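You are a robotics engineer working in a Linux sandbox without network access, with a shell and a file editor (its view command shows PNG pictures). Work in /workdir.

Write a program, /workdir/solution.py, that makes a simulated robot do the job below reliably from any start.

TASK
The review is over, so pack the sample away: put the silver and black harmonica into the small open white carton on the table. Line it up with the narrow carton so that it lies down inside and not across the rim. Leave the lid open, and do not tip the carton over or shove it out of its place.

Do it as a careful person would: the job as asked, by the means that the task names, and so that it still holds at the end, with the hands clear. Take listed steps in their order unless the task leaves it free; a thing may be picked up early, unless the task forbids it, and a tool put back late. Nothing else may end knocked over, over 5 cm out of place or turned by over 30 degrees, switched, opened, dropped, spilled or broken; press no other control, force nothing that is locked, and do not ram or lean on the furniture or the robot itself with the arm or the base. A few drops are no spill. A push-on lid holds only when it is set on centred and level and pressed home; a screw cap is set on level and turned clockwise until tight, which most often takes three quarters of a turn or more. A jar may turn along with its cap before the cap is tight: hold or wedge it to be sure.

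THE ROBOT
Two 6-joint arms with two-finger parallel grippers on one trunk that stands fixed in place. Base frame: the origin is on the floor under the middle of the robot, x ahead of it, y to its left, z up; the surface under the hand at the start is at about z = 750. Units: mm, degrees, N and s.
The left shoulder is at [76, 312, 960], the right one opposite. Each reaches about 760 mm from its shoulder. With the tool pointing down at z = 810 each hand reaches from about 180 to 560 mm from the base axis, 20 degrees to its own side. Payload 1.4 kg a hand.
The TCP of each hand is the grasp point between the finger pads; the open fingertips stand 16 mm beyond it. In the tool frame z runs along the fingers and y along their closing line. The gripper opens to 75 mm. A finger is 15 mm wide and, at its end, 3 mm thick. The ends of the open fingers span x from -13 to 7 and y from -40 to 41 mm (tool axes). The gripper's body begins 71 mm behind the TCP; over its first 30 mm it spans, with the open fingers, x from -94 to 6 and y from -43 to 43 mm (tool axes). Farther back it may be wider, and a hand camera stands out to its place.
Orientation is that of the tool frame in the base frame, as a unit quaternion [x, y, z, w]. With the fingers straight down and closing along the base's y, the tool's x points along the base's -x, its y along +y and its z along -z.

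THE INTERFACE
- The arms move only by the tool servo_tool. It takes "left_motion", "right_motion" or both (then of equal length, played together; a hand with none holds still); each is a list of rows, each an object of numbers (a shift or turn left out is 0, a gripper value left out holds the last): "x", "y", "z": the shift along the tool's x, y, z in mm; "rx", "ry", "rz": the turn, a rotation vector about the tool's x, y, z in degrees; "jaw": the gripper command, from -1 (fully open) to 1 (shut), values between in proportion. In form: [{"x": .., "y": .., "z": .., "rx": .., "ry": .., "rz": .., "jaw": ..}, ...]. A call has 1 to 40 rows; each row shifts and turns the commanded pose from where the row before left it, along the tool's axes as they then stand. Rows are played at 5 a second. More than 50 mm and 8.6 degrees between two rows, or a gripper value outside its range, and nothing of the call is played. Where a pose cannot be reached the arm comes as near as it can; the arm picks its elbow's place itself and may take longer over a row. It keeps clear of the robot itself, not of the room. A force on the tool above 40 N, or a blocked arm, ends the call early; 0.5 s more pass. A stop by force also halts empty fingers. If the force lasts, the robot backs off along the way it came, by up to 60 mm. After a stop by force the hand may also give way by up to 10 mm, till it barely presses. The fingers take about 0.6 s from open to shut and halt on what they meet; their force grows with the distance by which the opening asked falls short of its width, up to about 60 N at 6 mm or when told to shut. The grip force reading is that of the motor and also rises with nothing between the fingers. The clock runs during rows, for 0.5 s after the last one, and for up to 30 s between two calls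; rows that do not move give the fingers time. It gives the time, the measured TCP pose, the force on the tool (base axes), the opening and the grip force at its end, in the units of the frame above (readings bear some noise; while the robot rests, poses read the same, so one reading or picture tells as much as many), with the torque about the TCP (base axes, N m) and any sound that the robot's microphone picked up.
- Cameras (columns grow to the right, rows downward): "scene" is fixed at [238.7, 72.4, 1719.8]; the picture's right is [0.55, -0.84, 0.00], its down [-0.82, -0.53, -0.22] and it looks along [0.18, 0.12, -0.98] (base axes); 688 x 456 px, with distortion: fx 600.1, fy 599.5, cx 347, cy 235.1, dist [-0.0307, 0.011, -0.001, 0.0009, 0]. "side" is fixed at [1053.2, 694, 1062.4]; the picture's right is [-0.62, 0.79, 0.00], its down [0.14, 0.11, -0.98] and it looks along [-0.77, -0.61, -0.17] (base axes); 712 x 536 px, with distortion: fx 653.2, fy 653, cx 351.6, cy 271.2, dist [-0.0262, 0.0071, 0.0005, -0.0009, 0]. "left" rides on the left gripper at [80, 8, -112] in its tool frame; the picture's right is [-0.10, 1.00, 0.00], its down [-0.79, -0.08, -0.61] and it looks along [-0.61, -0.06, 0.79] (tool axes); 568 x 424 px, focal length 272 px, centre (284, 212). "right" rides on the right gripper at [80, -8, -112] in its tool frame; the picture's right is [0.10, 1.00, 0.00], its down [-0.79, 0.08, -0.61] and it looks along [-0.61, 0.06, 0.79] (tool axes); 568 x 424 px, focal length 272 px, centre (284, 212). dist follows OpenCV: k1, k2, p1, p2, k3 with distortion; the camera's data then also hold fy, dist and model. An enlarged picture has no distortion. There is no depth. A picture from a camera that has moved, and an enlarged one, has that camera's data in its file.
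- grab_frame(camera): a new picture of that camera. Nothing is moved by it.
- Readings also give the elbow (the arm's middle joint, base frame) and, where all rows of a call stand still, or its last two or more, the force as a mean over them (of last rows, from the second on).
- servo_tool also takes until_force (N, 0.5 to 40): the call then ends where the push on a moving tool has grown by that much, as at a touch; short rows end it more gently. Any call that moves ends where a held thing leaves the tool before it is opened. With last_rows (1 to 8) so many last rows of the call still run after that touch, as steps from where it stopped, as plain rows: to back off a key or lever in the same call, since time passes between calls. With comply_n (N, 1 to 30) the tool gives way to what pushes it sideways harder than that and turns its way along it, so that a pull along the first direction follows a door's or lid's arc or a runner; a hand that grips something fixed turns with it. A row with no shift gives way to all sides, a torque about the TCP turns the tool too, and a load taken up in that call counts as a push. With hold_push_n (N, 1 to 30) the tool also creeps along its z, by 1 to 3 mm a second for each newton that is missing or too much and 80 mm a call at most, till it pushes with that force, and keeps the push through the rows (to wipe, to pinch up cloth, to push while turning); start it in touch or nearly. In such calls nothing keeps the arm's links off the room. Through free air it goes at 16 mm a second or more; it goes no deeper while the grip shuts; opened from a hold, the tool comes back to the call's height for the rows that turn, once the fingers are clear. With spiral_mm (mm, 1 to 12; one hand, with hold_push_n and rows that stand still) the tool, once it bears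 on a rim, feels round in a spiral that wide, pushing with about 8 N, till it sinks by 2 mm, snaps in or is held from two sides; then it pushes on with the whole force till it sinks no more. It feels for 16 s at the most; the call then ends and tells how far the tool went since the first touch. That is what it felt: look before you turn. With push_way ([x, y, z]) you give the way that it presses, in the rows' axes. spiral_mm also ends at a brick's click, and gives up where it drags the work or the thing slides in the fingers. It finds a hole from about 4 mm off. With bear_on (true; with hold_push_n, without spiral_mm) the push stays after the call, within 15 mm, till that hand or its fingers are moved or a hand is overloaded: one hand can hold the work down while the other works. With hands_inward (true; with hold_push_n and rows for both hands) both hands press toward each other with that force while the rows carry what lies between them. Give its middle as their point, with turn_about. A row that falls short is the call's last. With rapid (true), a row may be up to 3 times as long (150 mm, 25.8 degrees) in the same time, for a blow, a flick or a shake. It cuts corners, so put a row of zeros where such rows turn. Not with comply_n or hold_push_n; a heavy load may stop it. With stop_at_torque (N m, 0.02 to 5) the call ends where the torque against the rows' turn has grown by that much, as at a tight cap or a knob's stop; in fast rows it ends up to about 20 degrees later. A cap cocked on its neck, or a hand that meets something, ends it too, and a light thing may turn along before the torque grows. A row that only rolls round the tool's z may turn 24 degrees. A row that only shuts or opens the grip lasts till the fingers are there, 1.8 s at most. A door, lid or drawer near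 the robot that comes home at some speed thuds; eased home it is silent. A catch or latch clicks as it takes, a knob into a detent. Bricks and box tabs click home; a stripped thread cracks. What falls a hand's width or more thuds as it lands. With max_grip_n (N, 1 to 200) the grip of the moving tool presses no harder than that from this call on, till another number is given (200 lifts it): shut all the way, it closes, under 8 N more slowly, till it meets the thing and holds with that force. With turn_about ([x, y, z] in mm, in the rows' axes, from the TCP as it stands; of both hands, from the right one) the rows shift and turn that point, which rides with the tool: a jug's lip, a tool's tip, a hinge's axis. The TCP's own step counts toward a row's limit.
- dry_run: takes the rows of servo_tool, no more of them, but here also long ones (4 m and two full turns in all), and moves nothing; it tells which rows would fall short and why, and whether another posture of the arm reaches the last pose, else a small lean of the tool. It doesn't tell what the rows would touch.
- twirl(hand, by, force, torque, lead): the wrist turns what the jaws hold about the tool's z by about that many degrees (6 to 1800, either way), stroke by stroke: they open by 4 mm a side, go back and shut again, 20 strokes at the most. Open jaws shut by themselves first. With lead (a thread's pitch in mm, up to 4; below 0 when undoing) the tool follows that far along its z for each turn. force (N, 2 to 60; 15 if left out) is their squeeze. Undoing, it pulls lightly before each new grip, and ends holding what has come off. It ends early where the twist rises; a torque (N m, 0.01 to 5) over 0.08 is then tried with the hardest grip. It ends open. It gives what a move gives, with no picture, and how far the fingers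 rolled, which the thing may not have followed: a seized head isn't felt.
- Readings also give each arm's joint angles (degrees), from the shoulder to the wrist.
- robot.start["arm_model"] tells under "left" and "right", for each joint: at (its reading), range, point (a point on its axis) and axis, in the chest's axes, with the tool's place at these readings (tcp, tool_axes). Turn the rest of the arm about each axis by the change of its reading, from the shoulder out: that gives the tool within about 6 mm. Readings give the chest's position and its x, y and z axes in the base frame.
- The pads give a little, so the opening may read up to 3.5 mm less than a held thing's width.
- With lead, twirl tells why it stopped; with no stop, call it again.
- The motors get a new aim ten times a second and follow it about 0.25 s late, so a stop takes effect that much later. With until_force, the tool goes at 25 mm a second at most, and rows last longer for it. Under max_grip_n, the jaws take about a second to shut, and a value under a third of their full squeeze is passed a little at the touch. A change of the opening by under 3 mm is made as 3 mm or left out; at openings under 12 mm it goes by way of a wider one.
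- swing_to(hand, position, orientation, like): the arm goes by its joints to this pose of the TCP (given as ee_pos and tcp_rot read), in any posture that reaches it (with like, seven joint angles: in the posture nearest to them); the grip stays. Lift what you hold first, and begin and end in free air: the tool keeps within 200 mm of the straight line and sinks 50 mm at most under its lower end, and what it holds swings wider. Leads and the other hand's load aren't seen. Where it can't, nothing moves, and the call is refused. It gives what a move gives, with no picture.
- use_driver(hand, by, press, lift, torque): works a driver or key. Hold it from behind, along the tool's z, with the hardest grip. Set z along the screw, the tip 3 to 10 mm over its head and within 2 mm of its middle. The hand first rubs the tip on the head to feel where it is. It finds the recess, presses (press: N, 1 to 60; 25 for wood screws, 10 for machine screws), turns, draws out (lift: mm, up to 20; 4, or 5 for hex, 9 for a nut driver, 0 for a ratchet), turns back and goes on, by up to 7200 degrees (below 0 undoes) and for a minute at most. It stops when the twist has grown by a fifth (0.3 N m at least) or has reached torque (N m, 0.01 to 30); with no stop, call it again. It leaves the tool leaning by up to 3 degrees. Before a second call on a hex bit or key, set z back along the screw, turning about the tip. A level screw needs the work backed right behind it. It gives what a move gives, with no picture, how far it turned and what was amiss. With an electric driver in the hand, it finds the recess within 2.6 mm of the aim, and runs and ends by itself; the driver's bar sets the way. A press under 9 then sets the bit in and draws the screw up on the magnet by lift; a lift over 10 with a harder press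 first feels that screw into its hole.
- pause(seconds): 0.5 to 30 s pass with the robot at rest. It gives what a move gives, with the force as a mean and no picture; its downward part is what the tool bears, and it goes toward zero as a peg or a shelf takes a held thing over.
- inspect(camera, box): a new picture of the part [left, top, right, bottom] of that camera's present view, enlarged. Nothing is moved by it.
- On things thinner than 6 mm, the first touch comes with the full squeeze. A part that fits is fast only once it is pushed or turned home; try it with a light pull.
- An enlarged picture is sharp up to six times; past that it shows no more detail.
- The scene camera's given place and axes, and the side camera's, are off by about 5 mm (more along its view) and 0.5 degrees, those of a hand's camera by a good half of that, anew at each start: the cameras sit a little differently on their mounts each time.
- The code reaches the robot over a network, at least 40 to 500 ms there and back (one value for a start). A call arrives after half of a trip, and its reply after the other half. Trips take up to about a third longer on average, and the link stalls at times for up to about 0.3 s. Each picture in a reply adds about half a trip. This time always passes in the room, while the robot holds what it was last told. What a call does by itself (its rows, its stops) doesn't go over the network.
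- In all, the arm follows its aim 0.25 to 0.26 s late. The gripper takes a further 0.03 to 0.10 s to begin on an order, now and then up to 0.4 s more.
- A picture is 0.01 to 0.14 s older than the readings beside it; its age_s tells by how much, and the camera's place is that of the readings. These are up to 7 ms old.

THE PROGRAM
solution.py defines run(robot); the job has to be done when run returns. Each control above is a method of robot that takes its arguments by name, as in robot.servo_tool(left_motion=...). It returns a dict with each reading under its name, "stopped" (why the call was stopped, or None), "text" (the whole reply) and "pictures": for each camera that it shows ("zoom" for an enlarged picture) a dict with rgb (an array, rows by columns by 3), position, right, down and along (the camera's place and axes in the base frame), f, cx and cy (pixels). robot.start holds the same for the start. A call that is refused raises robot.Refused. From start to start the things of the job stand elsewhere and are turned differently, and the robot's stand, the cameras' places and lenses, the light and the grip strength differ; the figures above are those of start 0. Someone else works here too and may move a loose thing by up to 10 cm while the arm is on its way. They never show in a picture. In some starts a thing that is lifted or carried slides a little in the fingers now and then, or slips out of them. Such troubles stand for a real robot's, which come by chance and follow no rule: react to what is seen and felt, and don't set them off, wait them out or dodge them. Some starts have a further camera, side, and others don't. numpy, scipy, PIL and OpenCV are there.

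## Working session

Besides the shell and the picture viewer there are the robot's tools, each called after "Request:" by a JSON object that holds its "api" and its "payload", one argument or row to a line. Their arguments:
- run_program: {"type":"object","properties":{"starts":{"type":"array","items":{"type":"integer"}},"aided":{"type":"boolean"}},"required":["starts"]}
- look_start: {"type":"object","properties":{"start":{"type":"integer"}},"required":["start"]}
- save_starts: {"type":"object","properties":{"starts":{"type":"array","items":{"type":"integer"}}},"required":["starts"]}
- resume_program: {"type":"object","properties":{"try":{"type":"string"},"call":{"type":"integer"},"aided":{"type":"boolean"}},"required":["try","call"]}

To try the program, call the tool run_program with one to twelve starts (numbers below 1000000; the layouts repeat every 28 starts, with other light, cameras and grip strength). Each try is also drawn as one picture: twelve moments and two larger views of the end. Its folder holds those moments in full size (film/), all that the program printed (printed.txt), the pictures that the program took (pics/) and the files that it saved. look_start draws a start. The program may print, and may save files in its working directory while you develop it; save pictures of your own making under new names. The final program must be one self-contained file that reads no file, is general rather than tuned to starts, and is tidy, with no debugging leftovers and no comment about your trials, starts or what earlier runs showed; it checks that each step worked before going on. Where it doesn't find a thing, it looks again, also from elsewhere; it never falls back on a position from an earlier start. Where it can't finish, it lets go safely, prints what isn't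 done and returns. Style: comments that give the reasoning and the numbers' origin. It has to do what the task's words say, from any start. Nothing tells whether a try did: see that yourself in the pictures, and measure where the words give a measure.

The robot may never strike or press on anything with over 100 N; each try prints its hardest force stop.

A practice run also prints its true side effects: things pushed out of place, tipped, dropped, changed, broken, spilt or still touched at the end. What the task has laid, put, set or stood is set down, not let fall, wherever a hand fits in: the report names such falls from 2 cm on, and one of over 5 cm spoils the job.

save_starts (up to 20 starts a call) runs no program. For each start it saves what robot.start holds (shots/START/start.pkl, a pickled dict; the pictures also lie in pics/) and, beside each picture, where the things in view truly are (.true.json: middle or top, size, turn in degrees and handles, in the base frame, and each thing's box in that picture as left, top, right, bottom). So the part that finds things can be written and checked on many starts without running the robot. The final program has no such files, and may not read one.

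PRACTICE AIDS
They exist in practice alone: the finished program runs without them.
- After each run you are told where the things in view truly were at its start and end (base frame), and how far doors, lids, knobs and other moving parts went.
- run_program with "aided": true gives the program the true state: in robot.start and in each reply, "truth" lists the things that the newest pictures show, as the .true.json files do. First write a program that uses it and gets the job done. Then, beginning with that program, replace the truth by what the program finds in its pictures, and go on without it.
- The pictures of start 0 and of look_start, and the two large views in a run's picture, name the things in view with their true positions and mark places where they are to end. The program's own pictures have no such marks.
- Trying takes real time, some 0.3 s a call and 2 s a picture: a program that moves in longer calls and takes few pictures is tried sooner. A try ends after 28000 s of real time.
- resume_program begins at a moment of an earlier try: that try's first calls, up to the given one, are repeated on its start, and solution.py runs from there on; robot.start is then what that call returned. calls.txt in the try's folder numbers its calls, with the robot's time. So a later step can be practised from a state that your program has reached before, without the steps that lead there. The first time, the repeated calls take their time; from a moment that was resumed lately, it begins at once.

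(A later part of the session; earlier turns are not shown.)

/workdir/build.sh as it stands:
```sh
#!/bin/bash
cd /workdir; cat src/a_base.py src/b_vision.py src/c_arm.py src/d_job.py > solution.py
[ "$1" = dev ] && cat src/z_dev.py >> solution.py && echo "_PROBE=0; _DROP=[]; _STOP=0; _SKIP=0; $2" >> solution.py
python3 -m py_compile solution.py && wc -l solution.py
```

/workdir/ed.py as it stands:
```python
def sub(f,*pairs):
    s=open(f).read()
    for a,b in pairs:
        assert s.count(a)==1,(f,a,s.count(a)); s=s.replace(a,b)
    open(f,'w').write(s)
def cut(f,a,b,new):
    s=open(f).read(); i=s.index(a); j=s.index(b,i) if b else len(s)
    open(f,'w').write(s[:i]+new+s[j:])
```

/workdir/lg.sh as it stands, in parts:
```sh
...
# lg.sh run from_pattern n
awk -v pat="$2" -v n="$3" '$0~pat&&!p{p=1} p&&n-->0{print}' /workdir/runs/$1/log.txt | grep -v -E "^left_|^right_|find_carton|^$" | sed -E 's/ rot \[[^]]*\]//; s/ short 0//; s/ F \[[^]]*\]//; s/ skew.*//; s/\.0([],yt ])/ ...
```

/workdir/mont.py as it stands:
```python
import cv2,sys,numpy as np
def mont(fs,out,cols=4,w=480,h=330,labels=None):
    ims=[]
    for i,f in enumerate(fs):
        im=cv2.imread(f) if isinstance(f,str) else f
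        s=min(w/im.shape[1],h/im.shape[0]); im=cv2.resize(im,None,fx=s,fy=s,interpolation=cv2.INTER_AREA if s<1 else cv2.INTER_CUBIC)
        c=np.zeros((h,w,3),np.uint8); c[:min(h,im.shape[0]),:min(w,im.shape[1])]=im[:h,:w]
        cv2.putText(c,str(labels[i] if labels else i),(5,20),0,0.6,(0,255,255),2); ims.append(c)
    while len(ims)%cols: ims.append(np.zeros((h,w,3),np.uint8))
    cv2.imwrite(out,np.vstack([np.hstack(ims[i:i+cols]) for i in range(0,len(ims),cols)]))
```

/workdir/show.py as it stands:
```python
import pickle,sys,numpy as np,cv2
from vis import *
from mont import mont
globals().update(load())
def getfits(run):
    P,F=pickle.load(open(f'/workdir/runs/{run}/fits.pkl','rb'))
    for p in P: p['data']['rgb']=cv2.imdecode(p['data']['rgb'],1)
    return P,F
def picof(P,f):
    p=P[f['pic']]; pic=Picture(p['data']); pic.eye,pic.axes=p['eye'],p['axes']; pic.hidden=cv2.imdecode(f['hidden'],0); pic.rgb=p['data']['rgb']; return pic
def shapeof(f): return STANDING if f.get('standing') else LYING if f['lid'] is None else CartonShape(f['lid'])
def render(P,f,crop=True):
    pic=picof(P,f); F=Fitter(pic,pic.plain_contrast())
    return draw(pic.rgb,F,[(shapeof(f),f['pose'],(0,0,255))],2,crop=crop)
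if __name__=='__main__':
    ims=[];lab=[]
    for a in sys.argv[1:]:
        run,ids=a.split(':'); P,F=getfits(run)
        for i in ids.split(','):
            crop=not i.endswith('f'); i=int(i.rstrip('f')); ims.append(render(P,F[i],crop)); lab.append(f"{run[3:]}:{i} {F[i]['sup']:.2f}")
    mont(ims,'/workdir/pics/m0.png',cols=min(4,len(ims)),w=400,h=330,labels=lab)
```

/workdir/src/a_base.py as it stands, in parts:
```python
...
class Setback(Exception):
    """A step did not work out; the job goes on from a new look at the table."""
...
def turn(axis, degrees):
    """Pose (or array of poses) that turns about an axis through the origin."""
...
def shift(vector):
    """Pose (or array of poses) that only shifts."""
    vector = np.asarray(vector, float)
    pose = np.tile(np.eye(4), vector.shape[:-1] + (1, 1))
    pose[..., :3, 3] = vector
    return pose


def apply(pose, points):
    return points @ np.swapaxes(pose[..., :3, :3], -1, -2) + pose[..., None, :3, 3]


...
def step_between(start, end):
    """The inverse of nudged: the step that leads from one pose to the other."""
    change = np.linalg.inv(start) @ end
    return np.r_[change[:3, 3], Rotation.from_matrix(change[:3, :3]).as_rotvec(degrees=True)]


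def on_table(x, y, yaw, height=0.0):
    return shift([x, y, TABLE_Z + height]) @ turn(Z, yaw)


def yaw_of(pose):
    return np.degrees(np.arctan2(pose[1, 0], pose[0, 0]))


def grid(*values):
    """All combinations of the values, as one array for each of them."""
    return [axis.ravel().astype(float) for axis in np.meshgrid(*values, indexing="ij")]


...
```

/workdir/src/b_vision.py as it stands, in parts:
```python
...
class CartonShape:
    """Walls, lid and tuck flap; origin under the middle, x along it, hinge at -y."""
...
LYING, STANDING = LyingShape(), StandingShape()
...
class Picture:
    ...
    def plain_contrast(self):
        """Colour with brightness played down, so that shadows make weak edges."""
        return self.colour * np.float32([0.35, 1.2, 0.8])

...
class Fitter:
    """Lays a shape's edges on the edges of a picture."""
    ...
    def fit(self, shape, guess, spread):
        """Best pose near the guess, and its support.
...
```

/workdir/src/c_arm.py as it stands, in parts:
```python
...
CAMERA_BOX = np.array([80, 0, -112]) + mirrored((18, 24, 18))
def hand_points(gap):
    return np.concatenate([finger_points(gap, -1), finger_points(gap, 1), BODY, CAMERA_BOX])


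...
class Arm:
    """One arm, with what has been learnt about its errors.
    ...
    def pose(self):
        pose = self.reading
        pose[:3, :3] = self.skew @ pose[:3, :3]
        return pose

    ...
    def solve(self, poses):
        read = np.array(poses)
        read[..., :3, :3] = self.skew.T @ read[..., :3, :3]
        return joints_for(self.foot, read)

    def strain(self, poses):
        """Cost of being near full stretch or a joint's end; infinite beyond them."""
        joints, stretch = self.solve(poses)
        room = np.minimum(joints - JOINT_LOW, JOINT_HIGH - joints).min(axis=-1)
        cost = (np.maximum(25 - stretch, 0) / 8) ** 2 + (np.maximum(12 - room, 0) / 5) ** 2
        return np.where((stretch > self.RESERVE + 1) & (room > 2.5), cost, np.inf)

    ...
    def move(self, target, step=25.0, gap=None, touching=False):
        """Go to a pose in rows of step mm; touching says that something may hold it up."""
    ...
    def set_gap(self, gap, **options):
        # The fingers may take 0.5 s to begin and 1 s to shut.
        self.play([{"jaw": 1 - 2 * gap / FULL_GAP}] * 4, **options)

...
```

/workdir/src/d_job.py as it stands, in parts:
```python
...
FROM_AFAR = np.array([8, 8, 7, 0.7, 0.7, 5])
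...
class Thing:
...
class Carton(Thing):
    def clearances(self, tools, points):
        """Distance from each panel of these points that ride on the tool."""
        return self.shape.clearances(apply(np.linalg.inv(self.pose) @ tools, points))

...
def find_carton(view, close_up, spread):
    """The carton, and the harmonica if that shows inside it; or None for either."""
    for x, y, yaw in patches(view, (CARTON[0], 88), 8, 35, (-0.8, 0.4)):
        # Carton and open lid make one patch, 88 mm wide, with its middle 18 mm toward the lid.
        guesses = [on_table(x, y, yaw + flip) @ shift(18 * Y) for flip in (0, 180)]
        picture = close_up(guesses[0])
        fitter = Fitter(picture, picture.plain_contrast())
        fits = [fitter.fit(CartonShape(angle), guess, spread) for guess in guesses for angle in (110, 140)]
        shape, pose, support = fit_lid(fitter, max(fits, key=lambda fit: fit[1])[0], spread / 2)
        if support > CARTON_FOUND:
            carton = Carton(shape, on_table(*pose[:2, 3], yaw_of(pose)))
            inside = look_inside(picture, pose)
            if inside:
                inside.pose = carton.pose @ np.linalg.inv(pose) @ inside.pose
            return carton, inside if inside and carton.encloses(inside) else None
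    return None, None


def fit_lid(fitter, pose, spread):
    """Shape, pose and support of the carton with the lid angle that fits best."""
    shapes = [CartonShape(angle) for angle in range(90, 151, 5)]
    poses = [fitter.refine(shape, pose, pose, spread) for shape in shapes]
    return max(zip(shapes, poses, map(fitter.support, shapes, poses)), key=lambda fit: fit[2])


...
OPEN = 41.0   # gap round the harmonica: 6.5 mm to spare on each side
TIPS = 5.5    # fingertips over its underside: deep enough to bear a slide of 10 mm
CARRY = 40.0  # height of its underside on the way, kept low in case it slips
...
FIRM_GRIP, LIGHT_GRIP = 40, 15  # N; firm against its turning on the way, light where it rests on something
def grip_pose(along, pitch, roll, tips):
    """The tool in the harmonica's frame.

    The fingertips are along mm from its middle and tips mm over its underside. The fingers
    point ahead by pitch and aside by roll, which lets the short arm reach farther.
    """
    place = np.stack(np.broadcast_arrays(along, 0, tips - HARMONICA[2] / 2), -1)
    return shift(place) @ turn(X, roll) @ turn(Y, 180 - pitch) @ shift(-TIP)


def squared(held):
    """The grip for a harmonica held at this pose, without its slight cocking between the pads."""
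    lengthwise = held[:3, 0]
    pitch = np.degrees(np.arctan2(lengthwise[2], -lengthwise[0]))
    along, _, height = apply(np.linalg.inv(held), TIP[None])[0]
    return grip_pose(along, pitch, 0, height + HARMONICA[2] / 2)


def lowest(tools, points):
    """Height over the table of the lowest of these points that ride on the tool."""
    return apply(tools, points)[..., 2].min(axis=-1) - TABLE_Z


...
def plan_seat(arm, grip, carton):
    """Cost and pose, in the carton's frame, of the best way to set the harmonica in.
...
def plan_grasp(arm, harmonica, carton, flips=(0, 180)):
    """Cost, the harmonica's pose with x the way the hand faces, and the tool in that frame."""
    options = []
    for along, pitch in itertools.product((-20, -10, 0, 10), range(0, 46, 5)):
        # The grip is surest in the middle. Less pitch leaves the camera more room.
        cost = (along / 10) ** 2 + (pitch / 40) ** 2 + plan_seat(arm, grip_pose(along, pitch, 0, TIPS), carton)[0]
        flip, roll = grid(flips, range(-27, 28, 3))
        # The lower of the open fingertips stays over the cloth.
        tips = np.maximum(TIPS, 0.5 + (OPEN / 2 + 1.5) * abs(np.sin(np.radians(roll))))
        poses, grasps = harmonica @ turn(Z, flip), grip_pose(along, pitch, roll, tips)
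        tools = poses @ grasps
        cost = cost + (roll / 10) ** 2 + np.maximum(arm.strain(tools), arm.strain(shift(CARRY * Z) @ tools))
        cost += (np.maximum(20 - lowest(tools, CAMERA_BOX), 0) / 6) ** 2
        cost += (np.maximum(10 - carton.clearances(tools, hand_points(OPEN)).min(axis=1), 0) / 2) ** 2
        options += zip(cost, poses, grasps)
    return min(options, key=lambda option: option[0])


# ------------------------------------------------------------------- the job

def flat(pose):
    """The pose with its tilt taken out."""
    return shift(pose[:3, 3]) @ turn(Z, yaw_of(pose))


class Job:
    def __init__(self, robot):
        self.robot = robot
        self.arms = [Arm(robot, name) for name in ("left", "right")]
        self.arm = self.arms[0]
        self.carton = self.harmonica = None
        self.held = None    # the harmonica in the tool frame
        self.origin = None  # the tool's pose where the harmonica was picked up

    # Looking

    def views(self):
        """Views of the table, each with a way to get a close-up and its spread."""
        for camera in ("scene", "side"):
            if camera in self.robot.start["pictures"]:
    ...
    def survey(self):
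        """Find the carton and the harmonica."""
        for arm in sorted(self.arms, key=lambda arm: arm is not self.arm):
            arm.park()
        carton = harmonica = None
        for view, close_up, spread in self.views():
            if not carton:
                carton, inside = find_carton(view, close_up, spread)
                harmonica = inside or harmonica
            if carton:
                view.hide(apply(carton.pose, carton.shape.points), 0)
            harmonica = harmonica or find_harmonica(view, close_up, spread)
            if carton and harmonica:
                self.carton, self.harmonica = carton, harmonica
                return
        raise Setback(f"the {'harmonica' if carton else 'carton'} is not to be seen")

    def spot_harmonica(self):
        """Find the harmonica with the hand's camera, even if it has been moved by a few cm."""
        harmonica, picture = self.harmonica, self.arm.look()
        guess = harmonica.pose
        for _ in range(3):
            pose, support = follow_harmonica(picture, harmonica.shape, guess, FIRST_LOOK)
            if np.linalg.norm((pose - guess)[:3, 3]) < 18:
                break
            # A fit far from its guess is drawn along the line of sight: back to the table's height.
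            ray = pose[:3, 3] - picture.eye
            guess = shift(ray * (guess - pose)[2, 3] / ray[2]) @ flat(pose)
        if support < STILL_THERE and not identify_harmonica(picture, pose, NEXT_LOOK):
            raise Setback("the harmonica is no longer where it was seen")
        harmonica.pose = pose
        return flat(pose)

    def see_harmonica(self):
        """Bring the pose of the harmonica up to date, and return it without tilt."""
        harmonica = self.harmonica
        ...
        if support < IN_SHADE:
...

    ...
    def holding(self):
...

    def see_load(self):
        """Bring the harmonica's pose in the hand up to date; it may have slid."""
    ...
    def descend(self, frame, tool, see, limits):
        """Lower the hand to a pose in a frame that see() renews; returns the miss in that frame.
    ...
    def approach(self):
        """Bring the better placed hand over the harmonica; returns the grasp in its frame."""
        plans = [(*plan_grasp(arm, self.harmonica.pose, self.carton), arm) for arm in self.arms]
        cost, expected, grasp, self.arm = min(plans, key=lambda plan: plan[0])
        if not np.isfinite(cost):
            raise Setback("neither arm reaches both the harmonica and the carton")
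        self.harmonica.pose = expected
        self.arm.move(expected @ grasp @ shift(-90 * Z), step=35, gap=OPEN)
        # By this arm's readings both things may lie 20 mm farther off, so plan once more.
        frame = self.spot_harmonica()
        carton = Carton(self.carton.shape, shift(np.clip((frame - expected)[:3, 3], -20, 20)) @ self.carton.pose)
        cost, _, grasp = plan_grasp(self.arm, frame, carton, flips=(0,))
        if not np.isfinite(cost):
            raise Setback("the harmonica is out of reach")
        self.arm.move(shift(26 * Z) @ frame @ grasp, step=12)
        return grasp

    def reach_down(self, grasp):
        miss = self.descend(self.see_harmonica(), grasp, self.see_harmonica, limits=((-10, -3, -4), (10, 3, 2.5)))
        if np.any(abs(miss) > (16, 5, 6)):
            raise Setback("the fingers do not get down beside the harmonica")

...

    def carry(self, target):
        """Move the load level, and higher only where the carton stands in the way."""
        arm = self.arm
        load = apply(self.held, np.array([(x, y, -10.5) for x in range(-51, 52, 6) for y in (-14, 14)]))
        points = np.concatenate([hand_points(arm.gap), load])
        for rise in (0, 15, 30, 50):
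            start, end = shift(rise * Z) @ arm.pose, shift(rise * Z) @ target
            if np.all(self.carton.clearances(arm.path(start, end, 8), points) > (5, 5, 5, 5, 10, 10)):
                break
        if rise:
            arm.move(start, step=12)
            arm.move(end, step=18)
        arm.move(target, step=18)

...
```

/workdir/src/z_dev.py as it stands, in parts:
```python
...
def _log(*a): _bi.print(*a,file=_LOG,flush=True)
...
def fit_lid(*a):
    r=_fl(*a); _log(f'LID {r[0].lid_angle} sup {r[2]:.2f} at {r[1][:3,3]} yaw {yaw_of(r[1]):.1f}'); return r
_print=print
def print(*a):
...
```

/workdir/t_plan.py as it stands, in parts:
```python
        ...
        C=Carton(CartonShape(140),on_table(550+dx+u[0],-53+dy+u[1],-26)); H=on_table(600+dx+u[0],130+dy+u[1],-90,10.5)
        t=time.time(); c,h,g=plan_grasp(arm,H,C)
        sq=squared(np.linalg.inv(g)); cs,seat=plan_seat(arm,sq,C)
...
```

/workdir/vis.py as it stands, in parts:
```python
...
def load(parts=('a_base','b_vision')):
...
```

Request:
{"api": "run_program", "payload": {
  "starts": [63,91,119,41,32,74],
  "aided": true
}}

```text
start 63: the program ran to its end; ended at 118 s after 69 calls; force stops 0; side effects: none; picture: runs/024_start63/film.png
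truly, at the start (base frame, mm): harmonica middle [600.0, 130.0, 761.0], turned -90.0 degrees; carton middle [550.0, -53.0, 765.0], turned -26.0 degrees; small carton lid middle [530.0, -93.0, 797.0], turned to 140.0 degrees (shut 0.0, open 150.0); scale power button middle [494.0, -304.0, 768.0], slid to -0.0 (shut 0.0, open 2.0); tare button middle [494.0, -396.0, 768.0], slid to -0.0 (shut 0.0, open 2.0); digital scale middle [550.0, -350.0, 760.0], turned -90.0 degrees; pocket clip middle [673.0, -98.0, 752.0], turned -94.0 degrees; zip bag middle [680.0, -103.0, 754.0], its own corners [[665.0, -69.0, 752.0], [657.0, -131.0, 754.0], [697.0, -135.0, 755.0], [703.0, -73.0, 755.0]], 100% lying open
truly, at the end (base frame, mm): harmonica middle [546.0, -57.0, 763.0], turned -26.0 degrees; carton middle [547.0, -57.0, 765.0], turned -24.0 degrees; scale power button middle [494.0, -304.0, 768.0], slid to -0.0 (shut 0.0, open 2.0); tare button middle [494.0, -396.0, 768.0], slid to -0.0 (shut 0.0, open 2.0); calliper slider middle [483.0, -494.0, 757.0], slid to 12.0 (shut 0.0, open 145.0); digital scale middle [550.0, -350.0, 760.0], turned -90.0 degrees; video light middle [171.0, 779.0, 879.0], turned -90.0 degrees; digital calliper middle [474.0, -551.0, 754.0], turned -90.0 degrees; small carton lid middle [529.0, -98.0, 798.0], turned to 140.4 degrees (shut 0.0, open 150.0); battery pack middle [114.0, 709.0, 1001.0], turned -90.0 degrees
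truly, parts that move: small carton lid turns from 0 (shut) to 150 (open) degrees: 140 at the start, 140 to 140.4 on the way, 140.4 at the end; scale power button slides from 0 (shut) to 2 (open) mm: -0 at the start, -0 to -0 on the way, -0 at the end; tare button slides from 0 (shut) to 2 (open) mm: -0 at the start, -0 to -0 on the way, -0 at the end; calliper slider slides from 0 (shut) to 145 (open) mm: 12 at the start, 12 to 12 on the way, 12 at the end; turntable button slides from 0 (shut) to 2 (open) mm: -0 at the start, -0 to -0 on the way, -0 at the end
DROP 30 H[562.0, -6.0, 765.0]y-19.0t90 C[549.0, -53.0, 765.0]y-27.0t0
Setback: dropped on purpose.
The harmonica lies in the carton.

start 91: the program ran to its end; ended at 304 s after 154 calls; force stops 0; side effects: carton was pushed out of place; carton lid was changed; picture: runs/024_start91/film.png
truly, at the start (base frame, mm): harmonica middle [600.0, 130.0, 761.0], turned -90.0 degrees; carton middle [550.0, -53.0, 765.0], turned -26.0 degrees; small carton lid middle [530.0, -93.0, 797.0], turned to 140.0 degrees (shut 0.0, open 150.0); scale power button middle [494.0, -304.0, 768.0], slid to -0.0 (shut 0.0, open 2.0); tare button middle [494.0, -396.0, 768.0], slid to -0.0 (shut 0.0, open 2.0); digital scale middle [550.0, -350.0, 760.0], turned -90.0 degrees
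truly, at the end (base frame, mm): harmonica middle [518.0, -99.0, 763.0], turned -19.0 degrees; carton middle [514.0, -97.0, 765.0], turned -19.0 degrees; scale power button middle [494.0, -304.0, 768.0], slid to -0.0 (shut 0.0, open 2.0); tare button middle [494.0, -396.0, 768.0], slid to -0.0 (shut 0.0, open 2.0); small carton lid middle [498.0, -142.0, 794.0], turned to 150.0 degrees (shut 0.0, open 150.0); video light middle [171.0, 779.0, 879.0], turned -90.0 degrees; calliper slider middle [483.0, -494.0, 757.0], slid to 12.0 (shut 0.0, open 145.0); digital scale middle [550.0, -350.0, 760.0], turned -90.0 degrees; digital calliper middle [474.0, -551.0, 754.0], turned -90.0 degrees
truly, parts that move: small carton lid turns from 0 (shut) to 150 (open) degrees: 140 at the start, 140 to 150 on the way, 150 at the end; scale power button slides from 0 (shut) to 2 (open) mm: -0 at the start, -0 to -0 on the way, -0 at the end; tare button slides from 0 (shut) to 2 (open) mm: -0 at the start, -0 to -0 on the way, -0 at the end; calliper slider slides from 0 (shut) to 145 (open) mm: 12 at the start, 12 to 12 on the way, 12 at the end; turntable button slides from 0 (shut) to 2 (open) mm: -0 at the start, -0 to -0 on the way, -0 at the end; torch button slides from 0 (shut) to 2 (open) mm: -0 at the start, -0 to -0 on the way, -0 at the end
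DROP 35 H[581.0, -12.0, 765.0]y-35.0t90 C[549.0, -55.0, 765.0]y-26.0t0
Setback: dropped on purpose.
Setback: the harmonica is not to be seen.
Not done: the harmonica does not lie in the carton (the harmonica is not to be seen).

start 119: the program ran to its end; ended at 138 s after 83 calls; force stops 0; side effects: none; picture: runs/024_start119/film.png
truly, at the start (base frame, mm): harmonica middle [600.0, 130.0, 761.0], turned -90.0 degrees; carton middle [550.0, -53.0, 765.0], turned -26.0 degrees; small carton lid middle [530.0, -93.0, 797.0], turned to 140.0 degrees (shut 0.0, open 150.0); scale power button middle [494.0, -304.0, 768.0], slid to -0.0 (shut 0.0, open 2.0); tare button middle [494.0, -396.0, 768.0], slid to -0.0 (shut 0.0, open 2.0); digital scale middle [550.0, -350.0, 760.0], turned -90.0 degrees; pocket clip middle [673.0, -98.0, 752.0], turned -94.0 degrees; zip bag middle [680.0, -103.0, 754.0], its own corners [[665.0, -69.0, 752.0], [657.0, -131.0, 754.0], [697.0, -135.0, 755.0], [703.0, -73.0, 755.0]], 100% lying open; clip screw middle [689.0, -84.0, 752.0], turned -62.0 degrees; clip screw middle [690.0, -92.0, 752.0], turned 13.0 degrees
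truly, at the end (base frame, mm): harmonica middle [552.0, -54.0, 763.0], turned -27.0 degrees; carton middle [551.0, -55.0, 765.0], turned -27.0 degrees; scale power button middle [494.0, -304.0, 768.0], slid to -0.0 (shut 0.0, open 2.0); tare button middle [494.0, -396.0, 768.0], slid to -0.0 (shut 0.0, open 2.0); calliper slider middle [483.0, -494.0, 757.0], slid to 12.0 (shut 0.0, open 145.0); digital scale middle [550.0, -350.0, 760.0], turned -90.0 degrees; digital calliper middle [474.0, -551.0, 754.0], turned -90.0 degrees; small carton lid middle [530.0, -95.0, 797.0], turned to 140.2 degrees (shut 0.0, open 150.0)
truly, parts that move: small carton lid turns from 0 (shut) to 150 (open) degrees: 140 at the start, 140 to 140.2 on the way, 140.2 at the end; scale power button slides from 0 (shut) to 2 (open) mm: -0 at the start, -0 to -0 on the way, -0 at the end; tare button slides from 0 (shut) to 2 (open) mm: -0 at the start, -0 to -0 on the way, -0 at the end; calliper slider slides from 0 (shut) to 145 (open) mm: 12 at the start, 12 to 12 on the way, 12 at the end; turntable button slides from 0 (shut) to 2 (open) mm: -0 at the start, -0 to -0 on the way, -0 at the end
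DROP 42 H[605.0, 49.0, 765.0]y-44.0t90 C[550.0, -55.0, 765.0]y-27.0t0
Setback: dropped on purpose.
Setback: the left arm was stopped: stopped in row 5 (left hand): the held thing left the tool; the commanded pose is now the measured one.
The harmonica lies in the carton.

start 41: the program ran to its end; ended at 231 s after 117 calls; force stops 0; side effects: carton lid was changed; picture: runs/024_start41/film.png
truly, at the start (base frame, mm): harmonica middle [600.0, 30.0, 761.0], turned -90.0 degrees; carton middle [550.0, -153.0, 765.0], turned -26.0 degrees; video light middle [171.0, 679.0, 879.0], turned -90.0 degrees; battery pack middle [114.0, 609.0, 1001.0], turned -90.0 degrees; small carton lid middle [530.0, -193.0, 797.0], turned to 140.0 degrees (shut 0.0, open 150.0); scale power button middle [494.0, -404.0, 768.0], slid to -0.0 (shut 0.0, open 2.0)
truly, at the end (base frame, mm): harmonica middle [574.0, -108.0, 761.0], turned 141.0 degrees; carton middle [544.0, -170.0, 765.0], turned -21.0 degrees; video light middle [171.0, 679.0, 879.0], turned -90.0 degrees; battery pack middle [114.0, 609.0, 1001.0], turned -90.0 degrees; scale power button middle [494.0, -404.0, 768.0], slid to -0.0 (shut 0.0, open 2.0); small carton lid middle [527.0, -214.0, 794.0], turned to 150.0 degrees (shut 0.0, open 150.0); tare button middle [494.0, -496.0, 768.0], slid to -0.0 (shut 0.0, open 2.0); digital scale middle [550.0, -450.0, 760.0], turned -90.0 degrees; calliper slider middle [483.0, -594.0, 757.0], slid to 12.0 (shut 0.0, open 145.0)
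truly, parts that move: small carton lid turns from 0 (shut) to 150 (open) degrees: 140 at the start, 140 to 150 on the way, 150 at the end; scale power button slides from 0 (shut) to 2 (open) mm: -0 at the start, -0 to -0 on the way, -0 at the end; tare button slides from 0 (shut) to 2 (open) mm: -0 at the start, -0 to -0 on the way, -0 at the end; calliper slider slides from 0 (shut) to 145 (open) mm: 12 at the start, 12 to 12 on the way, 12 at the end; video light switch turns from 8 (shut) to -8 (open) degrees: -8 at the start, -8 to -8 on the way, -8 at the end
DROP 25 H[579.0, -113.0, 765.0]y149.0t90 C[552.0, -154.0, 765.0]y-26.0t0
Setback: dropped on purpose.
Not done: the harmonica does not lie in the carton (dropped on purpose).

start 32: the program ran to its end; ended at 42 s after 25 calls; force stops 0; side effects: none; picture: runs/024_start32/film.png
truly, at the start (base frame, mm): harmonica middle [650.0, 130.0, 761.0], turned -90.0 degrees; carton middle [600.0, -53.0, 765.0], turned -26.0 degrees; small carton lid middle [580.0, -93.0, 797.0], turned to 140.0 degrees (shut 0.0, open 150.0); scale power button middle [544.0, -304.0, 768.0], slid to -0.0 (shut 0.0, open 2.0)
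truly, at the end (base frame, mm): harmonica middle [598.0, -41.0, 767.0], turned -30.0 degrees; carton middle [596.0, -51.0, 765.0], turned -31.0 degrees; scale power button middle [544.0, -304.0, 768.0], slid to -0.0 (shut 0.0, open 2.0); tare button middle [544.0, -396.0, 768.0], slid to -0.0 (shut 0.0, open 2.0); video light middle [221.0, 779.0, 879.0], turned -90.0 degrees; battery pack middle [164.0, 709.0, 1001.0], turned -90.0 degrees; calliper slider middle [533.0, -494.0, 757.0], slid to 12.0 (shut 0.0, open 145.0); digital scale middle [600.0, -350.0, 760.0], turned -90.0 degrees; digital calliper middle [524.0, -551.0, 754.0], turned -90.0 degrees; small carton lid middle [573.0, -90.0, 797.0], turned to 140.8 degrees (shut 0.0, open 150.0)
truly, parts that move: small carton lid turns from 0 (shut) to 150 (open) degrees: 140 at the start, 140 to 140.8 on the way, 140.8 at the end; scale power button slides from 0 (shut) to 2 (open) mm: -0 at the start, -0 to -0 on the way, -0 at the end; tare button slides from 0 (shut) to 2 (open) mm: -0 at the start, -0 to -0 on the way, -0 at the end; calliper slider slides from 0 (shut) to 145 (open) mm: 12 at the start, 12 to 12 on the way, 12 at the end
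DROP 25 H[598.0, -41.0, 767.0]y-30.0t90 C[596.0, -51.0, 765.0]y-31.0t0
Setback: dropped on purpose.
The harmonica lies in the carton, though on its edge.

start 74: the program ran to its end; ended at 233 s after 125 calls; force stops 0; side effects: carton lid was changed; picture: runs/024_start74/film.png
truly, at the start (base frame, mm): harmonica middle [600.0, 30.0, 761.0], turned -90.0 degrees; carton middle [550.0, -153.0, 765.0], turned -26.0 degrees; small carton lid middle [530.0, -193.0, 797.0], turned to 140.0 degrees (shut 0.0, open 150.0); scale power button middle [494.0, -404.0, 768.0], slid to -0.0 (shut 0.0, open 2.0); digital scale middle [550.0, -450.0, 760.0], turned -90.0 degrees; tare button middle [494.0, -496.0, 768.0], slid to -0.0 (shut 0.0, open 2.0); pocket clip middle [673.0, -198.0, 752.0], turned -94.0 degrees; zip bag middle [680.0, -203.0, 754.0], its own corners [[665.0, -169.0, 752.0], [657.0, -231.0, 754.0], [697.0, -235.0, 755.0], [703.0, -173.0, 755.0]], 100% lying open; clip screw middle [689.0, -184.0, 752.0], turned -62.0 degrees; clip screw middle [690.0, -192.0, 752.0], turned 13.0 degrees
truly, at the end (base frame, mm): harmonica middle [533.0, -175.0, 763.0], turned -22.0 degrees; carton middle [532.0, -173.0, 765.0], turned -22.0 degrees; video light middle [171.0, 679.0, 879.0], turned -90.0 degrees; scale power button middle [494.0, -404.0, 768.0], slid to -0.0 (shut 0.0, open 2.0); small carton lid middle [514.0, -217.0, 794.0], turned to 150.0 degrees (shut 0.0, open 150.0); tare button middle [494.0, -496.0, 768.0], slid to -0.0 (shut 0.0, open 2.0); digital scale middle [550.0, -450.0, 760.0], turned -90.0 degrees; calliper slider middle [483.0, -594.0, 757.0], slid to 12.0 (shut 0.0, open 145.0)
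truly, parts that move: small carton lid turns from 0 (shut) to 150 (open) degrees: 140 at the start, 140 to 150 on the way, 150 at the end; scale power button slides from 0 (shut) to 2 (open) mm: -0 at the start, -0 to -0 on the way, -0 at the end; tare button slides from 0 (shut) to 2 (open) mm: -0 at the start, -0 to -0 on the way, -0 at the end; calliper slider slides from 0 (shut) to 145 (open) mm: 12 at the start, 12 to 12 on the way, 12 at the end; turntable button slides from 0 (shut) to 2 (open) mm: -0 at the start, -0 to -0 on the way, -0 at the end
DROP 30 H[567.0, -95.0, 765.0]y-25.0t90 C[546.0, -150.0, 765.0]y-29.0t0
Setback: dropped on purpose.
The harmonica lies in the carton.
```

```bash
cd /workdir && for s in 74 41 91; do echo "== $s"; awk '/^DROP/{p=1} p' runs/024_start$s/log.txt | grep -E "lay_flat|DESCEND|set_gap|spot_harm|^plan" | grep -v "inf" | sed -E 's/ rot \[[^]]*\]//; s/ short 0//; s/ F \[[^]]*\]//; s/ skew.*//; s/ d \[[^]]*\]//; s/\.0([],yt ])/\1/g; s/ +/ /g; s/\[ /[/g; s/spot_harmonica/spot/; s/ at \[[^]]*\] yaw \S+//; s/ tips \[[^]]*\]//' | head -19 | cut -c1-110; done
```

```text
== 74
plan left cost 8 yaw -25 pitch 45 roll -18
plan right cost 6.3 yaw -25 pitch 35 roll -9
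[28] fit17 spot S sup 0.91 H[567, -95, 765]y-25t90 C[546, -150, 765]y-29t0
plan right cost 6.5 yaw -27 pitch 45 roll -15
DESCEND miss [6.2 2.4 -0.2]
[34] set_gap 0 -> 22.4 f 11.6
[35] t64 lay_flat right to [537.9 -112.4 781.2] miss [3.3 3.9 9.1] gap 21.3
[36] set_gap 31 -> 31.3 f 0.1
[37] t68 lay_flat right to [510.3 -115.4 805.3] miss [-2.6 -0.7 -2.7] gap 31.3
plan left cost 2.7 yaw -37 pitch 45 roll 0
plan right cost 0.5 yaw -37 pitch 25 roll 3
[44] fit25 spot S sup 0.91 H[561, -96, 765]y-37t90 C[536, -160, 765]y-24t0
plan right cost 0.5 yaw -39 pitch 25 roll 3
DESCEND miss [-1.4 -0.6 -1.6]
[54] set_gap 0 -> 20.8 f 14.4
[55] t104 lay_flat right to [544.7 -118.4 775.6] miss [0.6 2.3 8.8] gap 20.8
[56] set_gap 31 -> 30.5 f 0.1
[57] t109 lay_flat right to [518. -126.2 805.2] miss [-3.3 -0.4 2.1] gap 30.8
plan left cost 3.1 yaw -37 pitch 45 roll 0
== 41
plan left cost 19.5 yaw -32 pitch 45 roll -9
plan right cost 18.2 yaw -32 pitch 45 roll -9
[28] fit17 spot S sup 0.87 H[579, -113, 765]y149t90 C[552, -154, 765]y-26t0
plan right cost 20 yaw -30 pitch 45 roll -12
DESCEND miss [0.3 -1.3 -1.5]
[34] set_gap 0 -> 20.7 f 14.8
[35] t62 lay_flat right to [545. -121.9 777.4] miss [3.4 5.3 9.6] gap 20.7
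[36] set_gap 31 -> 30.4 f 0.0
[37] t66 lay_flat right to [519.4 -119.6 806.1] miss [-3.1 -1.6 -5. ] gap 30.8
plan left cost 4.1 yaw -36 pitch 45 roll 0
plan right cost 0.9 yaw -36 pitch 35 roll 3
[50] fit47 spot S sup 0.85 H[585, -105, 765]y144t90 C[546, -164, 765]y-23t0
plan right cost 0.9 yaw -34 pitch 35 roll 3
DESCEND miss [2.7 2.3 1.9]
[56] set_gap 0 -> 20.5 f 13.2
[57] t107 lay_flat right to [566.3 -124.5 783.3] miss [0.2 0.9 0.8] gap 20.5
[58] set_gap 31 -> 30.6 f 0.1
[59] t111 lay_flat right to [540.9 -128.3 807.2] miss [0.2 -0.1 0.7] gap 30.6
plan left cost 4.1 yaw -34 pitch 45 roll 0
== 91
plan left cost 15.7 yaw -35 pitch 30 roll -15
plan right cost 25.4 yaw -35 pitch 30 roll 12
[28] fit17 spot S sup 0.84 H[581, -12, 765]y-35t90 C[549, -55, 765]y-26t0
plan left cost 17.4 yaw -34 pitch 30 roll -21
DESCEND miss [0.5 -0.5 1. ]
[34] set_gap 0 -> 20.7 f 15.1
[35] t67 lay_flat left to [544.9 -36.2 781.6] miss [4.7 1.1 13.4] gap 20.7
[36] set_gap 31 -> 30.4 f 0.0
[37] t72 lay_flat left to [522.5 -47. 814.7] miss [-2.1 2.1 -9.4] gap 30.8
plan left cost 0.8 yaw -46 pitch 35 roll 0
plan right cost 3.4 yaw -46 pitch 35 roll 15
[44] fit25 spot S sup 0.89 H[594, -18, 765]y-45t90 C[532, -80, 765]y-30t0
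plan left cost 0.9 yaw -44 pitch 35 roll 3
DESCEND miss [1.1 -0.4 2.2]
[58] set_gap 0 -> 20.7 f 11.3
[59] t114 lay_flat left to [575.5 -49.4 781. ] miss [4.1 0.9 8.8] gap 20.7
[60] set_gap 31 -> 30.8 f 0.0
[61] t119 lay_flat left to [552.2 -53.5 813.3] miss [0.2 -0.8 -2.6] gap 30.8
plan left cost 1.1 yaw -40 pitch 40 roll 0
```

```bash
cd /workdir && python3 - <<'E'
from ed import *
cut('src/d_job.py','    def reach_down','    def carry(','''    def take(self, grasp, height):
        """Lower the hand to the grasp, grip the harmonica and lift it that high."""
        arm = self.arm
        miss = self.descend(self.see_harmonica(), grasp, self.see_harmonica, limits=((-10, -3, -4), (10, 3, 2.5)))
        if np.any(abs(miss) > (16, 5, 6)):
            raise Setback("the fingers do not get down beside the harmonica")
        self.origin = arm.pose
        # Closing centres the harmonica and turns it into line, and rolls it half way to the pads.
        found = np.linalg.inv(arm.pose) @ self.harmonica.pose
        square = np.linalg.inv(squared(found))
        self.held = square @ turn(X, step_between(square, found)[3] / 2)
        arm.set_gap(0, max_grip_n=FIRM_GRIP)
        if not self.holding():
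            arm.set_gap(OPEN)
            raise Setback("the fingers did not close on the harmonica")
        arm.loaded = True
        arm.move(shift(height * Z) @ arm.pose, step=12)

    def pick(self):
        self.take(self.approach(), CARRY)
        self.see_load()

    def lay_flat(self):
        """Take the harmonica off its edge: hold its upper half and lean it over on free cloth."""
        grasp = shift(5 * Z) @ self.approach()
        arm = self.arm
        upright, leaning = plan_lean(arm, flat(self.harmonica.pose), grasp, self.first_place, self.carton)
        self.take(grasp, 15)
        self.carry(shift(15 * Z) @ upright)
        arm.move(shift(10 * Z) @ leaning, step=4)
        arm.move(shift(-3 * Z) @ leaning, step=3, touching=True)
        arm.set_gap(LYING.height + 10)
        self.held, arm.loaded = None, False
        # It now leans on the lower finger, and lies down as that is drawn away.
        arm.move(arm.pose @ shift(-35 * Z), step=4)

''')
sub('src/d_job.py',
('''    return min(options, key=lambda option: option[0])

''','''    return min(options, key=lambda option: option[0])


def plan_lean(arm, harmonica, grasp, free_place, carton):
    """The tool's poses for the harmonica upright on its edge, and leant over about its foot.

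    It passes its balance at 37 degrees. The hand leans with it and needs room, which is
    sought on the way from the harmonica to a place that is known to be free.
    """
    share, yaw, side = grid((0, 0.25, 0.5, 0.75, 1), range(-60, 61, 20), (-1, 1))
    way = (free_place - harmonica[:3, 3]) * (X + Y)
    upright = shift(np.outer(share, way)) @ harmonica @ turn(Z, yaw)
    foot = shift(np.outer(side, LYING.height / 2 * Y) - STANDING.height / 2 * Z)
    leaning = upright @ foot @ turn(X, -55 * side) @ np.linalg.inv(foot)
    grip = squared(np.linalg.inv(grasp))
    tools = np.array([upright, leaning]) @ grip
    points = np.concatenate([hand_points(OPEN), apply(np.linalg.inv(grip), STANDING.corners)])
    clear = (carton.clearances(tools, points).min(axis=-1) > 25) & (lowest(tools, CAMERA_BOX) > 12)
    cost = np.where(clear, arm.strain(tools), np.inf).max(axis=0) + share + (yaw / 40) ** 2
    if not np.isfinite(cost.min()):
        raise Setback("there is no room to lay the harmonica flat")
    return tools[:, cost.argmin()]

'''),
('''        self.held = None    # the harmonica in the tool frame
        self.origin = None  # the tool's pose where the harmonica was picked up
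''','''        self.first_place = None  # where the harmonica was first seen
        self.origin = None       # the tool's pose where it was last picked up
        self.held = None         # the harmonica in the tool frame
'''),
('''                self.carton, self.harmonica = carton, harmonica
''','''                self.carton, self.harmonica = carton, harmonica
                if self.first_place is None:
                    self.first_place = harmonica.pose[:3, 3]
'''))
E
cat > t_lean.py <<'E'
import pickle,time,numpy as np
for _f in ("a_base","b_vision","c_arm","d_job"): exec(open(f"/workdir/src/{_f}.py").read())
np.set_printoptions(precision=0,suppress=True,linewidth=200)
class R: pass
for s,(dx,dy) in ((0,(0,0)),(1,(50,0)),(3,(0,-50)),(11,(0,-100)),(12,(0,50)),(16,(50,50))):
    r=R(); r.start=pickle.load(open(f'shots/{s}/start.pkl','rb')); out=[]
    C=Carton(CartonShape(140),on_table(550+dx,-53+dy,-26)); home=np.array([600+dx,130+dy,761.])
    for x,y,yaw in((562,-6,-19),(581,-12,-35),(605,49,-44),(622,78,-43),(600,130,-90)):
        H=on_table(x+dx,y+dy,yaw,13.75)
        c,h,g,arm=min([(*plan_grasp(a,H,C),a) for a in(Arm(r,'left'),Arm(r,'right'))],key=lambda p:p[0])
        try:
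            u,l=plan_lean(arm,h,shift(5*Z)@g,home,C); out.append(f"{arm.name[0]} {(u-h@g)[:2,3]} st{arm.strain(l):.0f}")
        except Setback: out.append(arm.name[0]+' NONE')
    print(s,' | '.join(out))
E
python3 t_lean.py; tail -42 runs/024_start91/log.txt | grep -E "LID|look_inside|views" | sed -E 's/ rot .*//; s/ d \[.*//' | cut -c1-110; grep -E "LID|look_inside" runs/024_start91/log.txt | tail -4 | sed -E 's/ d \[[^]]*\]//' | cut -c1-150
```

```text
0 l [ 9. 32.] st0 | l NONE | l [-1. -1.] st0 | l [-1. -2.] st0 | l [ 2. -0.] st0
1 l NONE | l NONE | l NONE | l NONE | l NONE
3 r NONE | l NONE | l NONE | l NONE | l NONE
11 r [20. 56.] st0 | r NONE | r NONE | l NONE | l NONE
12 l [ 7. 27.] st0 | l [-1. 25.] st0 | l [-1. -1.] st0 | l [ 0. -1.] st0 | l [ 2. -0.] st0
16 l [17. 63.] st0 | l NONE | l NONE | l NONE | l [ 2. -1.] st0
[146] t281 views left to [458.6 265.1 970.1] short 0 miss [ 2.4  0.8 -1. ]
[149] t291 views right to [387.8 -70.6 970.1] short 0 miss [10.4  4.4 -0.5]
[152] t300 views right to [ 458.6 -265.1  970.1] short 0 miss [15.9 -4.3  2.3]
LID 145 sup 0.99 at [534.2 -88.4 736. ] yaw -29.8
LID 145 sup 0.99 at [532.4 -97.7 736.3] yaw -26.3
LID 150 sup 0.99 at [ 515.6 -101.5  731.5] yaw -19.2
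LID 95 sup 0.84 at [ 503.6 -139.6  738.6] yaw 160.8
```

```bash
cd /workdir && python3 - <<'E'
import pickle,time,numpy as np
for _f in ("a_base","b_vision","c_arm","d_job"): exec(open(f"/workdir/src/{_f}.py").read())
np.set_printoptions(precision=0,suppress=True,linewidth=200)
H=on_table(0,0,0,13.75); foot=shift([0,10.5,-13.75])
for roll in (45,50,55):
    print(roll,[ (p,int(lowest(H@foot@turn(X,-roll)@np.linalg.inv(foot)@grip_pose(0,p,0,10.5),CAMERA_BOX))) for p in (20,25,30,35,40,45)])
class R: pass
for s,(dx,dy) in ((0,(0,0)),(1,(50,0)),(3,(0,-50)),(11,(0,-100)),(12,(0,50)),(16,(50,50))):
    r=R(); r.start=pickle.load(open(f'shots/{s}/start.pkl','rb')); out=[]
    for x,y,yaw in((562,-6,-19),(581,-12,-35),(605,49,-44),(622,78,-43),(600,130,-90)):
        H=on_table(x+dx,y+dy,yaw,13.75); o=''
        for a in(Arm(r,'left'),Arm(r,'right')):
            ok=[p for p in range(45,-1,-5) for fl in(0,180) for ro in range(-27,28,3) if np.isfinite(a.strain(H@turn(Z,fl)@grip_pose(-10,p,ro,10.5))) and a.solve(H@turn(Z,fl)@grip_pose(-10,p,ro,10.5))[1]>16]
            o+=f"{a.name[0]}{min(ok) if ok else '-'} "
        out.append(o)
    print(s,'least pitch:','| '.join(out))
E
python3 show.py 024_start91:$(python3 -c "
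import pickle
P,F=pickle.load(open('/workdir/runs/024_start91/fits.pkl','rb'))
k=[i for i,f in enumerate(F) if f['who']=='find_carton'][-4:]
print(','.join(str(i) for i in k))"); grep find_carton runs/024_start91/log.txt | tail -4 | sed -E 's/ d \[[^]]*\]//' | cut -c1-100
```

```text
45 [(20, 51), (25, 43), (30, 35), (35, 26), (40, 18), (45, 9)]
50 [(20, 44), (25, 37), (30, 30), (35, 22), (40, 15), (45, 7)]
55 [(20, 38), (25, 31), (30, 25), (35, 18), (40, 11), (45, 4)]
0 least pitch: l25 r5 | l30 r0 | l25 r25 | l25 r- | l0 r45 
1 least pitch: l35 r20 | l40 r20 | l35 r- | l35 r- | l0 r- 
3 least pitch: l25 r0 | l40 r0 | l30 r0 | l30 r25 | l0 r30 
11 least pitch: l35 r0 | l45 r0 | l35 r0 | l35 r0 | l0 r20 
12 least pitch: l20 r10 | l25 r0 | l15 r- | l15 r- | l0 r- 
16 least pitch: l30 r25 | l35 r35 | l25 r- | l30 r- | l0 r- 
[133] fit64 find_carton 110 sup 0.65 at [ 503.9 -138.3  736.9] yaw 161.0 H[518.0, -99.0, 763.0]y-19.
[133] fit65 find_carton 140 sup 0.74 at [ 502.1 -138.3  743.4] yaw 160.9 H[518.0, -99.0, 763.0]y-19.
[133] fit66 find_carton 110 sup 0.72 at [ 515.7 -101.8  735.4] yaw -19.2 H[518.0, -99.0, 763.0]y-19.
[133] fit67 find_carton 140 sup 0.70 at [ 515.3 -101.3  743.9] yaw -19.1 H[518.0, -99.0, 763.0]y-19.
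```

```bash
cd /workdir && python3 - <<'E'
from ed import *
sub('src/d_job.py',
('''        # The grip is surest in the middle. Less pitch leaves the camera more room.
        cost = (along / 10) ** 2 + (pitch / 40) ** 2 + plan_seat(arm, grip_pose(along, pitch, 0, TIPS), carton)[0]
''','''        # The grip is surest in the middle. Less pitch leaves the camera more room, above all
        # if the harmonica stands on its edge and is to be leant over.
        cost = (along / 10) ** 2 + (pitch / 40) ** 2
        if harmonica.shape is LYING:
            cost += plan_seat(arm, grip_pose(along, pitch, 0, TIPS), carton)[0]
        else:
            cost += (pitch / 28) ** 6
'''),
('poses, grasps = harmonica @ turn(Z, flip), grip_pose(along, pitch, roll, tips)','poses, grasps = flat(harmonica.pose) @ turn(Z, flip), grip_pose(along, pitch, roll, tips)'),
('plan_grasp(arm, self.harmonica.pose, self.carton)','plan_grasp(arm, self.harmonica, self.carton)'),
('plan_grasp(self.arm, frame, carton, flips=(0,))','plan_grasp(self.arm, self.harmonica, carton, flips=(0,))'),
('''def flat(pose):
    """The pose with its tilt taken out."""
    return shift(pose[:3, 3]) @ turn(Z, yaw_of(pose))


''',''),
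('share, yaw, side = grid((0, 0.25, 0.5, 0.75, 1), range(-60, 61, 20), (-1, 1))','share, yaw, roll = grid((0, 0.25, 0.5, 0.75, 1), range(-90, 91, 15), (-55, -47, 47, 55))'),
('np.outer(side, LYING.height / 2 * Y)','np.outer(-np.sign(roll), LYING.height / 2 * Y)'),
('turn(X, -55 * side)','turn(X, roll)'),
('(lowest(tools, CAMERA_BOX) > 12)','(lowest(tools, CAMERA_BOX) > 10)'),
('+ share + (yaw / 40) ** 2','+ share + (yaw / 50) ** 2 - abs(roll) / 5'),
('''        fits = [fitter.fit(CartonShape(angle), guess, spread) for guess in guesses for angle in (110, 140)]
        shape, pose, support = fit_lid(fitter, max(fits, key=lambda fit: fit[1])[0], spread / 2)
''','''        poses = [fitter.fit(CartonShape(angle), guess, spread)[0] for guess in guesses for angle in (110, 140)]
        shape, pose, support = max((fit_lid(fitter, pose, spread / 2) for pose in poses), key=lambda fit: fit[2])
'''))
sub('src/a_base.py',('def grid(','''def flat(pose):
    """The pose with its tilt taken out."""
    return shift(pose[:3, 3]) @ turn(Z, yaw_of(pose))


def grid('''))
sub('t_lean.py',('plan_grasp(a,H,C)','plan_grasp(a,Thing(STANDING,H),C)'),("st{arm.strain(l):.0f}","p{np.degrees(np.arcsin(g[0,2])):.0f} c{c:.0f} st{arm.strain(l):.0f}"))
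sub('t_plan.py',('plan_grasp(arm,H,C)','plan_grasp(arm,Thing(LYING,H),C)'))
sub('src/z_dev.py',("_log(f'LID {r[0]","r[2]>0.85 and _log(f'LID {r[0]"))
E
python3 t_lean.py; cat > t_lid.py <<'E'
from t_fing import *
import time
P,F=getfits('024_start91'); fs=[f for f in F if f['who']=='find_carton'][-4:]; pic=picof(P,fs[0]); Fi=Fitter(pic,pic.plain_contrast()); t=time.time()
for f in fs: s,p,u=fit_lid(Fi,f['pose'],FROM_AFAR/2); print(s.lid_angle,round(u,2),p[:3,3],round(yaw_of(p)),end=' | ')
print(time.time()-t)
E
python3 t_lid.py
```

```text
0 l [ 7. 27.] p30 c23 st0 | l [ 0. 27.] p30 c13 st0 | l [ 0. 21.] p30 c3 st0 | l [-2. -4.] p30 c4 st0 | l NONE
1 l [ 9. 32.] p35 c27 st0 | l [ 0. 28.] p40 c20 st0 | l [-3. 82.] p35 c9 st0 | l [-20.  53.] p35 c10 st0 | l NONE
3 l [ 34. 127.] p30 c25 st0 | l [-0. 27.] p35 c15 st0 | l [-3. -5.] p35 c6 st0 | l [-2. -5.] p35 c6 st0 | l NONE
11 r [20. 56.] p25 c23 st0 | r [ 6. 46.] p35 c18 st0 | r NONE | r NONE | l NONE
12 l [ 7. 29.] p25 c22 st0 | l [-0. 27.] p30 c12 st0 | l [-0. -1.] p30 c2 st0 | l [ 0. -0.] p30 c2 st0 | l NONE
16 l [18. 63.] p30 c25 st0 | l [ 0. 28.] p35 c16 st0 | l [-2. -4.] p35 c6 st0 | l [-20.  55.] p35 c7 st0 | l NONE
95 0.86 [ 504.  -138.2  734.7] 161 | 95 0.84 [ 503.6 -139.6  738.6] 161 | 150 0.99 [ 516.  -101.5  731.7] -19 | 145 0.96 [516.2 -99.4 736.8] -19 | 0.44323301315307617
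```

```bash
cd /workdir && python3 - <<'E'
from ed import *
cut('src/d_job.py','def plan_lean','# ------------------------------------------------------------------- the job','''def plan_lean(arm, harmonica, grasp, free_place, carton):
    """The tool's pose that leans the standing harmonica over about its foot.

    It passes its balance at 37 degrees. The hand leans with it and needs room, which is
    sought on the way from the harmonica to a place that is known to be free.
    """
    share, yaw, roll = grid((0, 0.25, 0.5, 0.75, 1), range(-90, 91, 15), (-55, -47, 47, 55))
    upright = shift(np.outer(share, (free_place - harmonica[:3, 3]) * (X + Y))) @ harmonica @ turn(Z, yaw)
    foot = shift(np.outer(-np.sign(roll), LYING.height / 2 * Y) - STANDING.height / 2 * Z)
    grip = squared(np.linalg.inv(grasp))
    tools = upright @ foot @ turn(X, roll) @ np.linalg.inv(foot) @ grip
    points = np.concatenate([hand_points(OPEN), apply(np.linalg.inv(grip), STANDING.corners)])
    clear = (carton.clearances(tools, points).min(axis=1) > 25) & (lowest(tools, CAMERA_BOX) > 10)
    cost = np.where(clear, arm.strain(tools), np.inf) + share + (yaw / 50) ** 2 - abs(roll) / 5
    if not np.isfinite(cost.min()):
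        raise Setback("there is no room to lay the harmonica flat")
    return tools[cost.argmin()]


''')
sub('src/d_job.py',
('upright, leaning = plan_lean(','leaning = plan_lean('),
('''        self.carry(shift(15 * Z) @ upright)
        arm.move(shift(10 * Z) @ leaning, step=4)
''','''        self.carry(shift(12 * Z) @ leaning)
'''))
sub('t_lean.py',('u,l=plan_lean','u=l=plan_lean'))
E
python3 t_lean.py;  ./build.sh dev "_DROP=[15,25,30,35,42]"
```

```text
0 l [18. 59.] p30 c23 st0 | l [10. 56.] p30 c13 st0 | l [ 9. 30.] p30 c3 st0 | l [ 5. 25.] p30 c4 st0 | l [-26.   0.] p0 c1 st0
1 l [19. 60.] p35 c27 st0 | l [10. 55.] p40 c20 st0 | l [-20.  -1.] p35 c9 st0 | l [-20. -10.] p35 c10 st0 | l [-25.   0.] p0 c5 st0
3 l [18. 59.] p30 c25 st0 | l [10. 55.] p35 c15 st0 | l [-22.  -4.] p35 c6 st0 | l [-21. -12.] p35 c6 st0 | l [-25.   0.] p0 c2 st0
11 r [ 28. 106.] p25 c23 st0 | r [-9. 65.] p35 c18 st0 | r [-24.  30.] p0 c4 st0 | r [-27.   2.] p0 c6 st0 | l [-26.  -0.] p25 c4 st0
12 l [10. 63.] p25 c22 st0 | l [10. 55.] p30 c12 st0 | l [ 7. 28.] p30 c2 st0 | l [ 7. 29.] p30 c2 st0 | l [-26.   0.] p0 c1 st0
16 l [10. 59.] p30 c25 st0 | l [11. 56.] p35 c16 st0 | l [-21.  -3.] p35 c6 st0 | l [-20. -11.] p35 c7 st0 | l [-25.   0.] p0 c4 st0
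1278 solution.py
```

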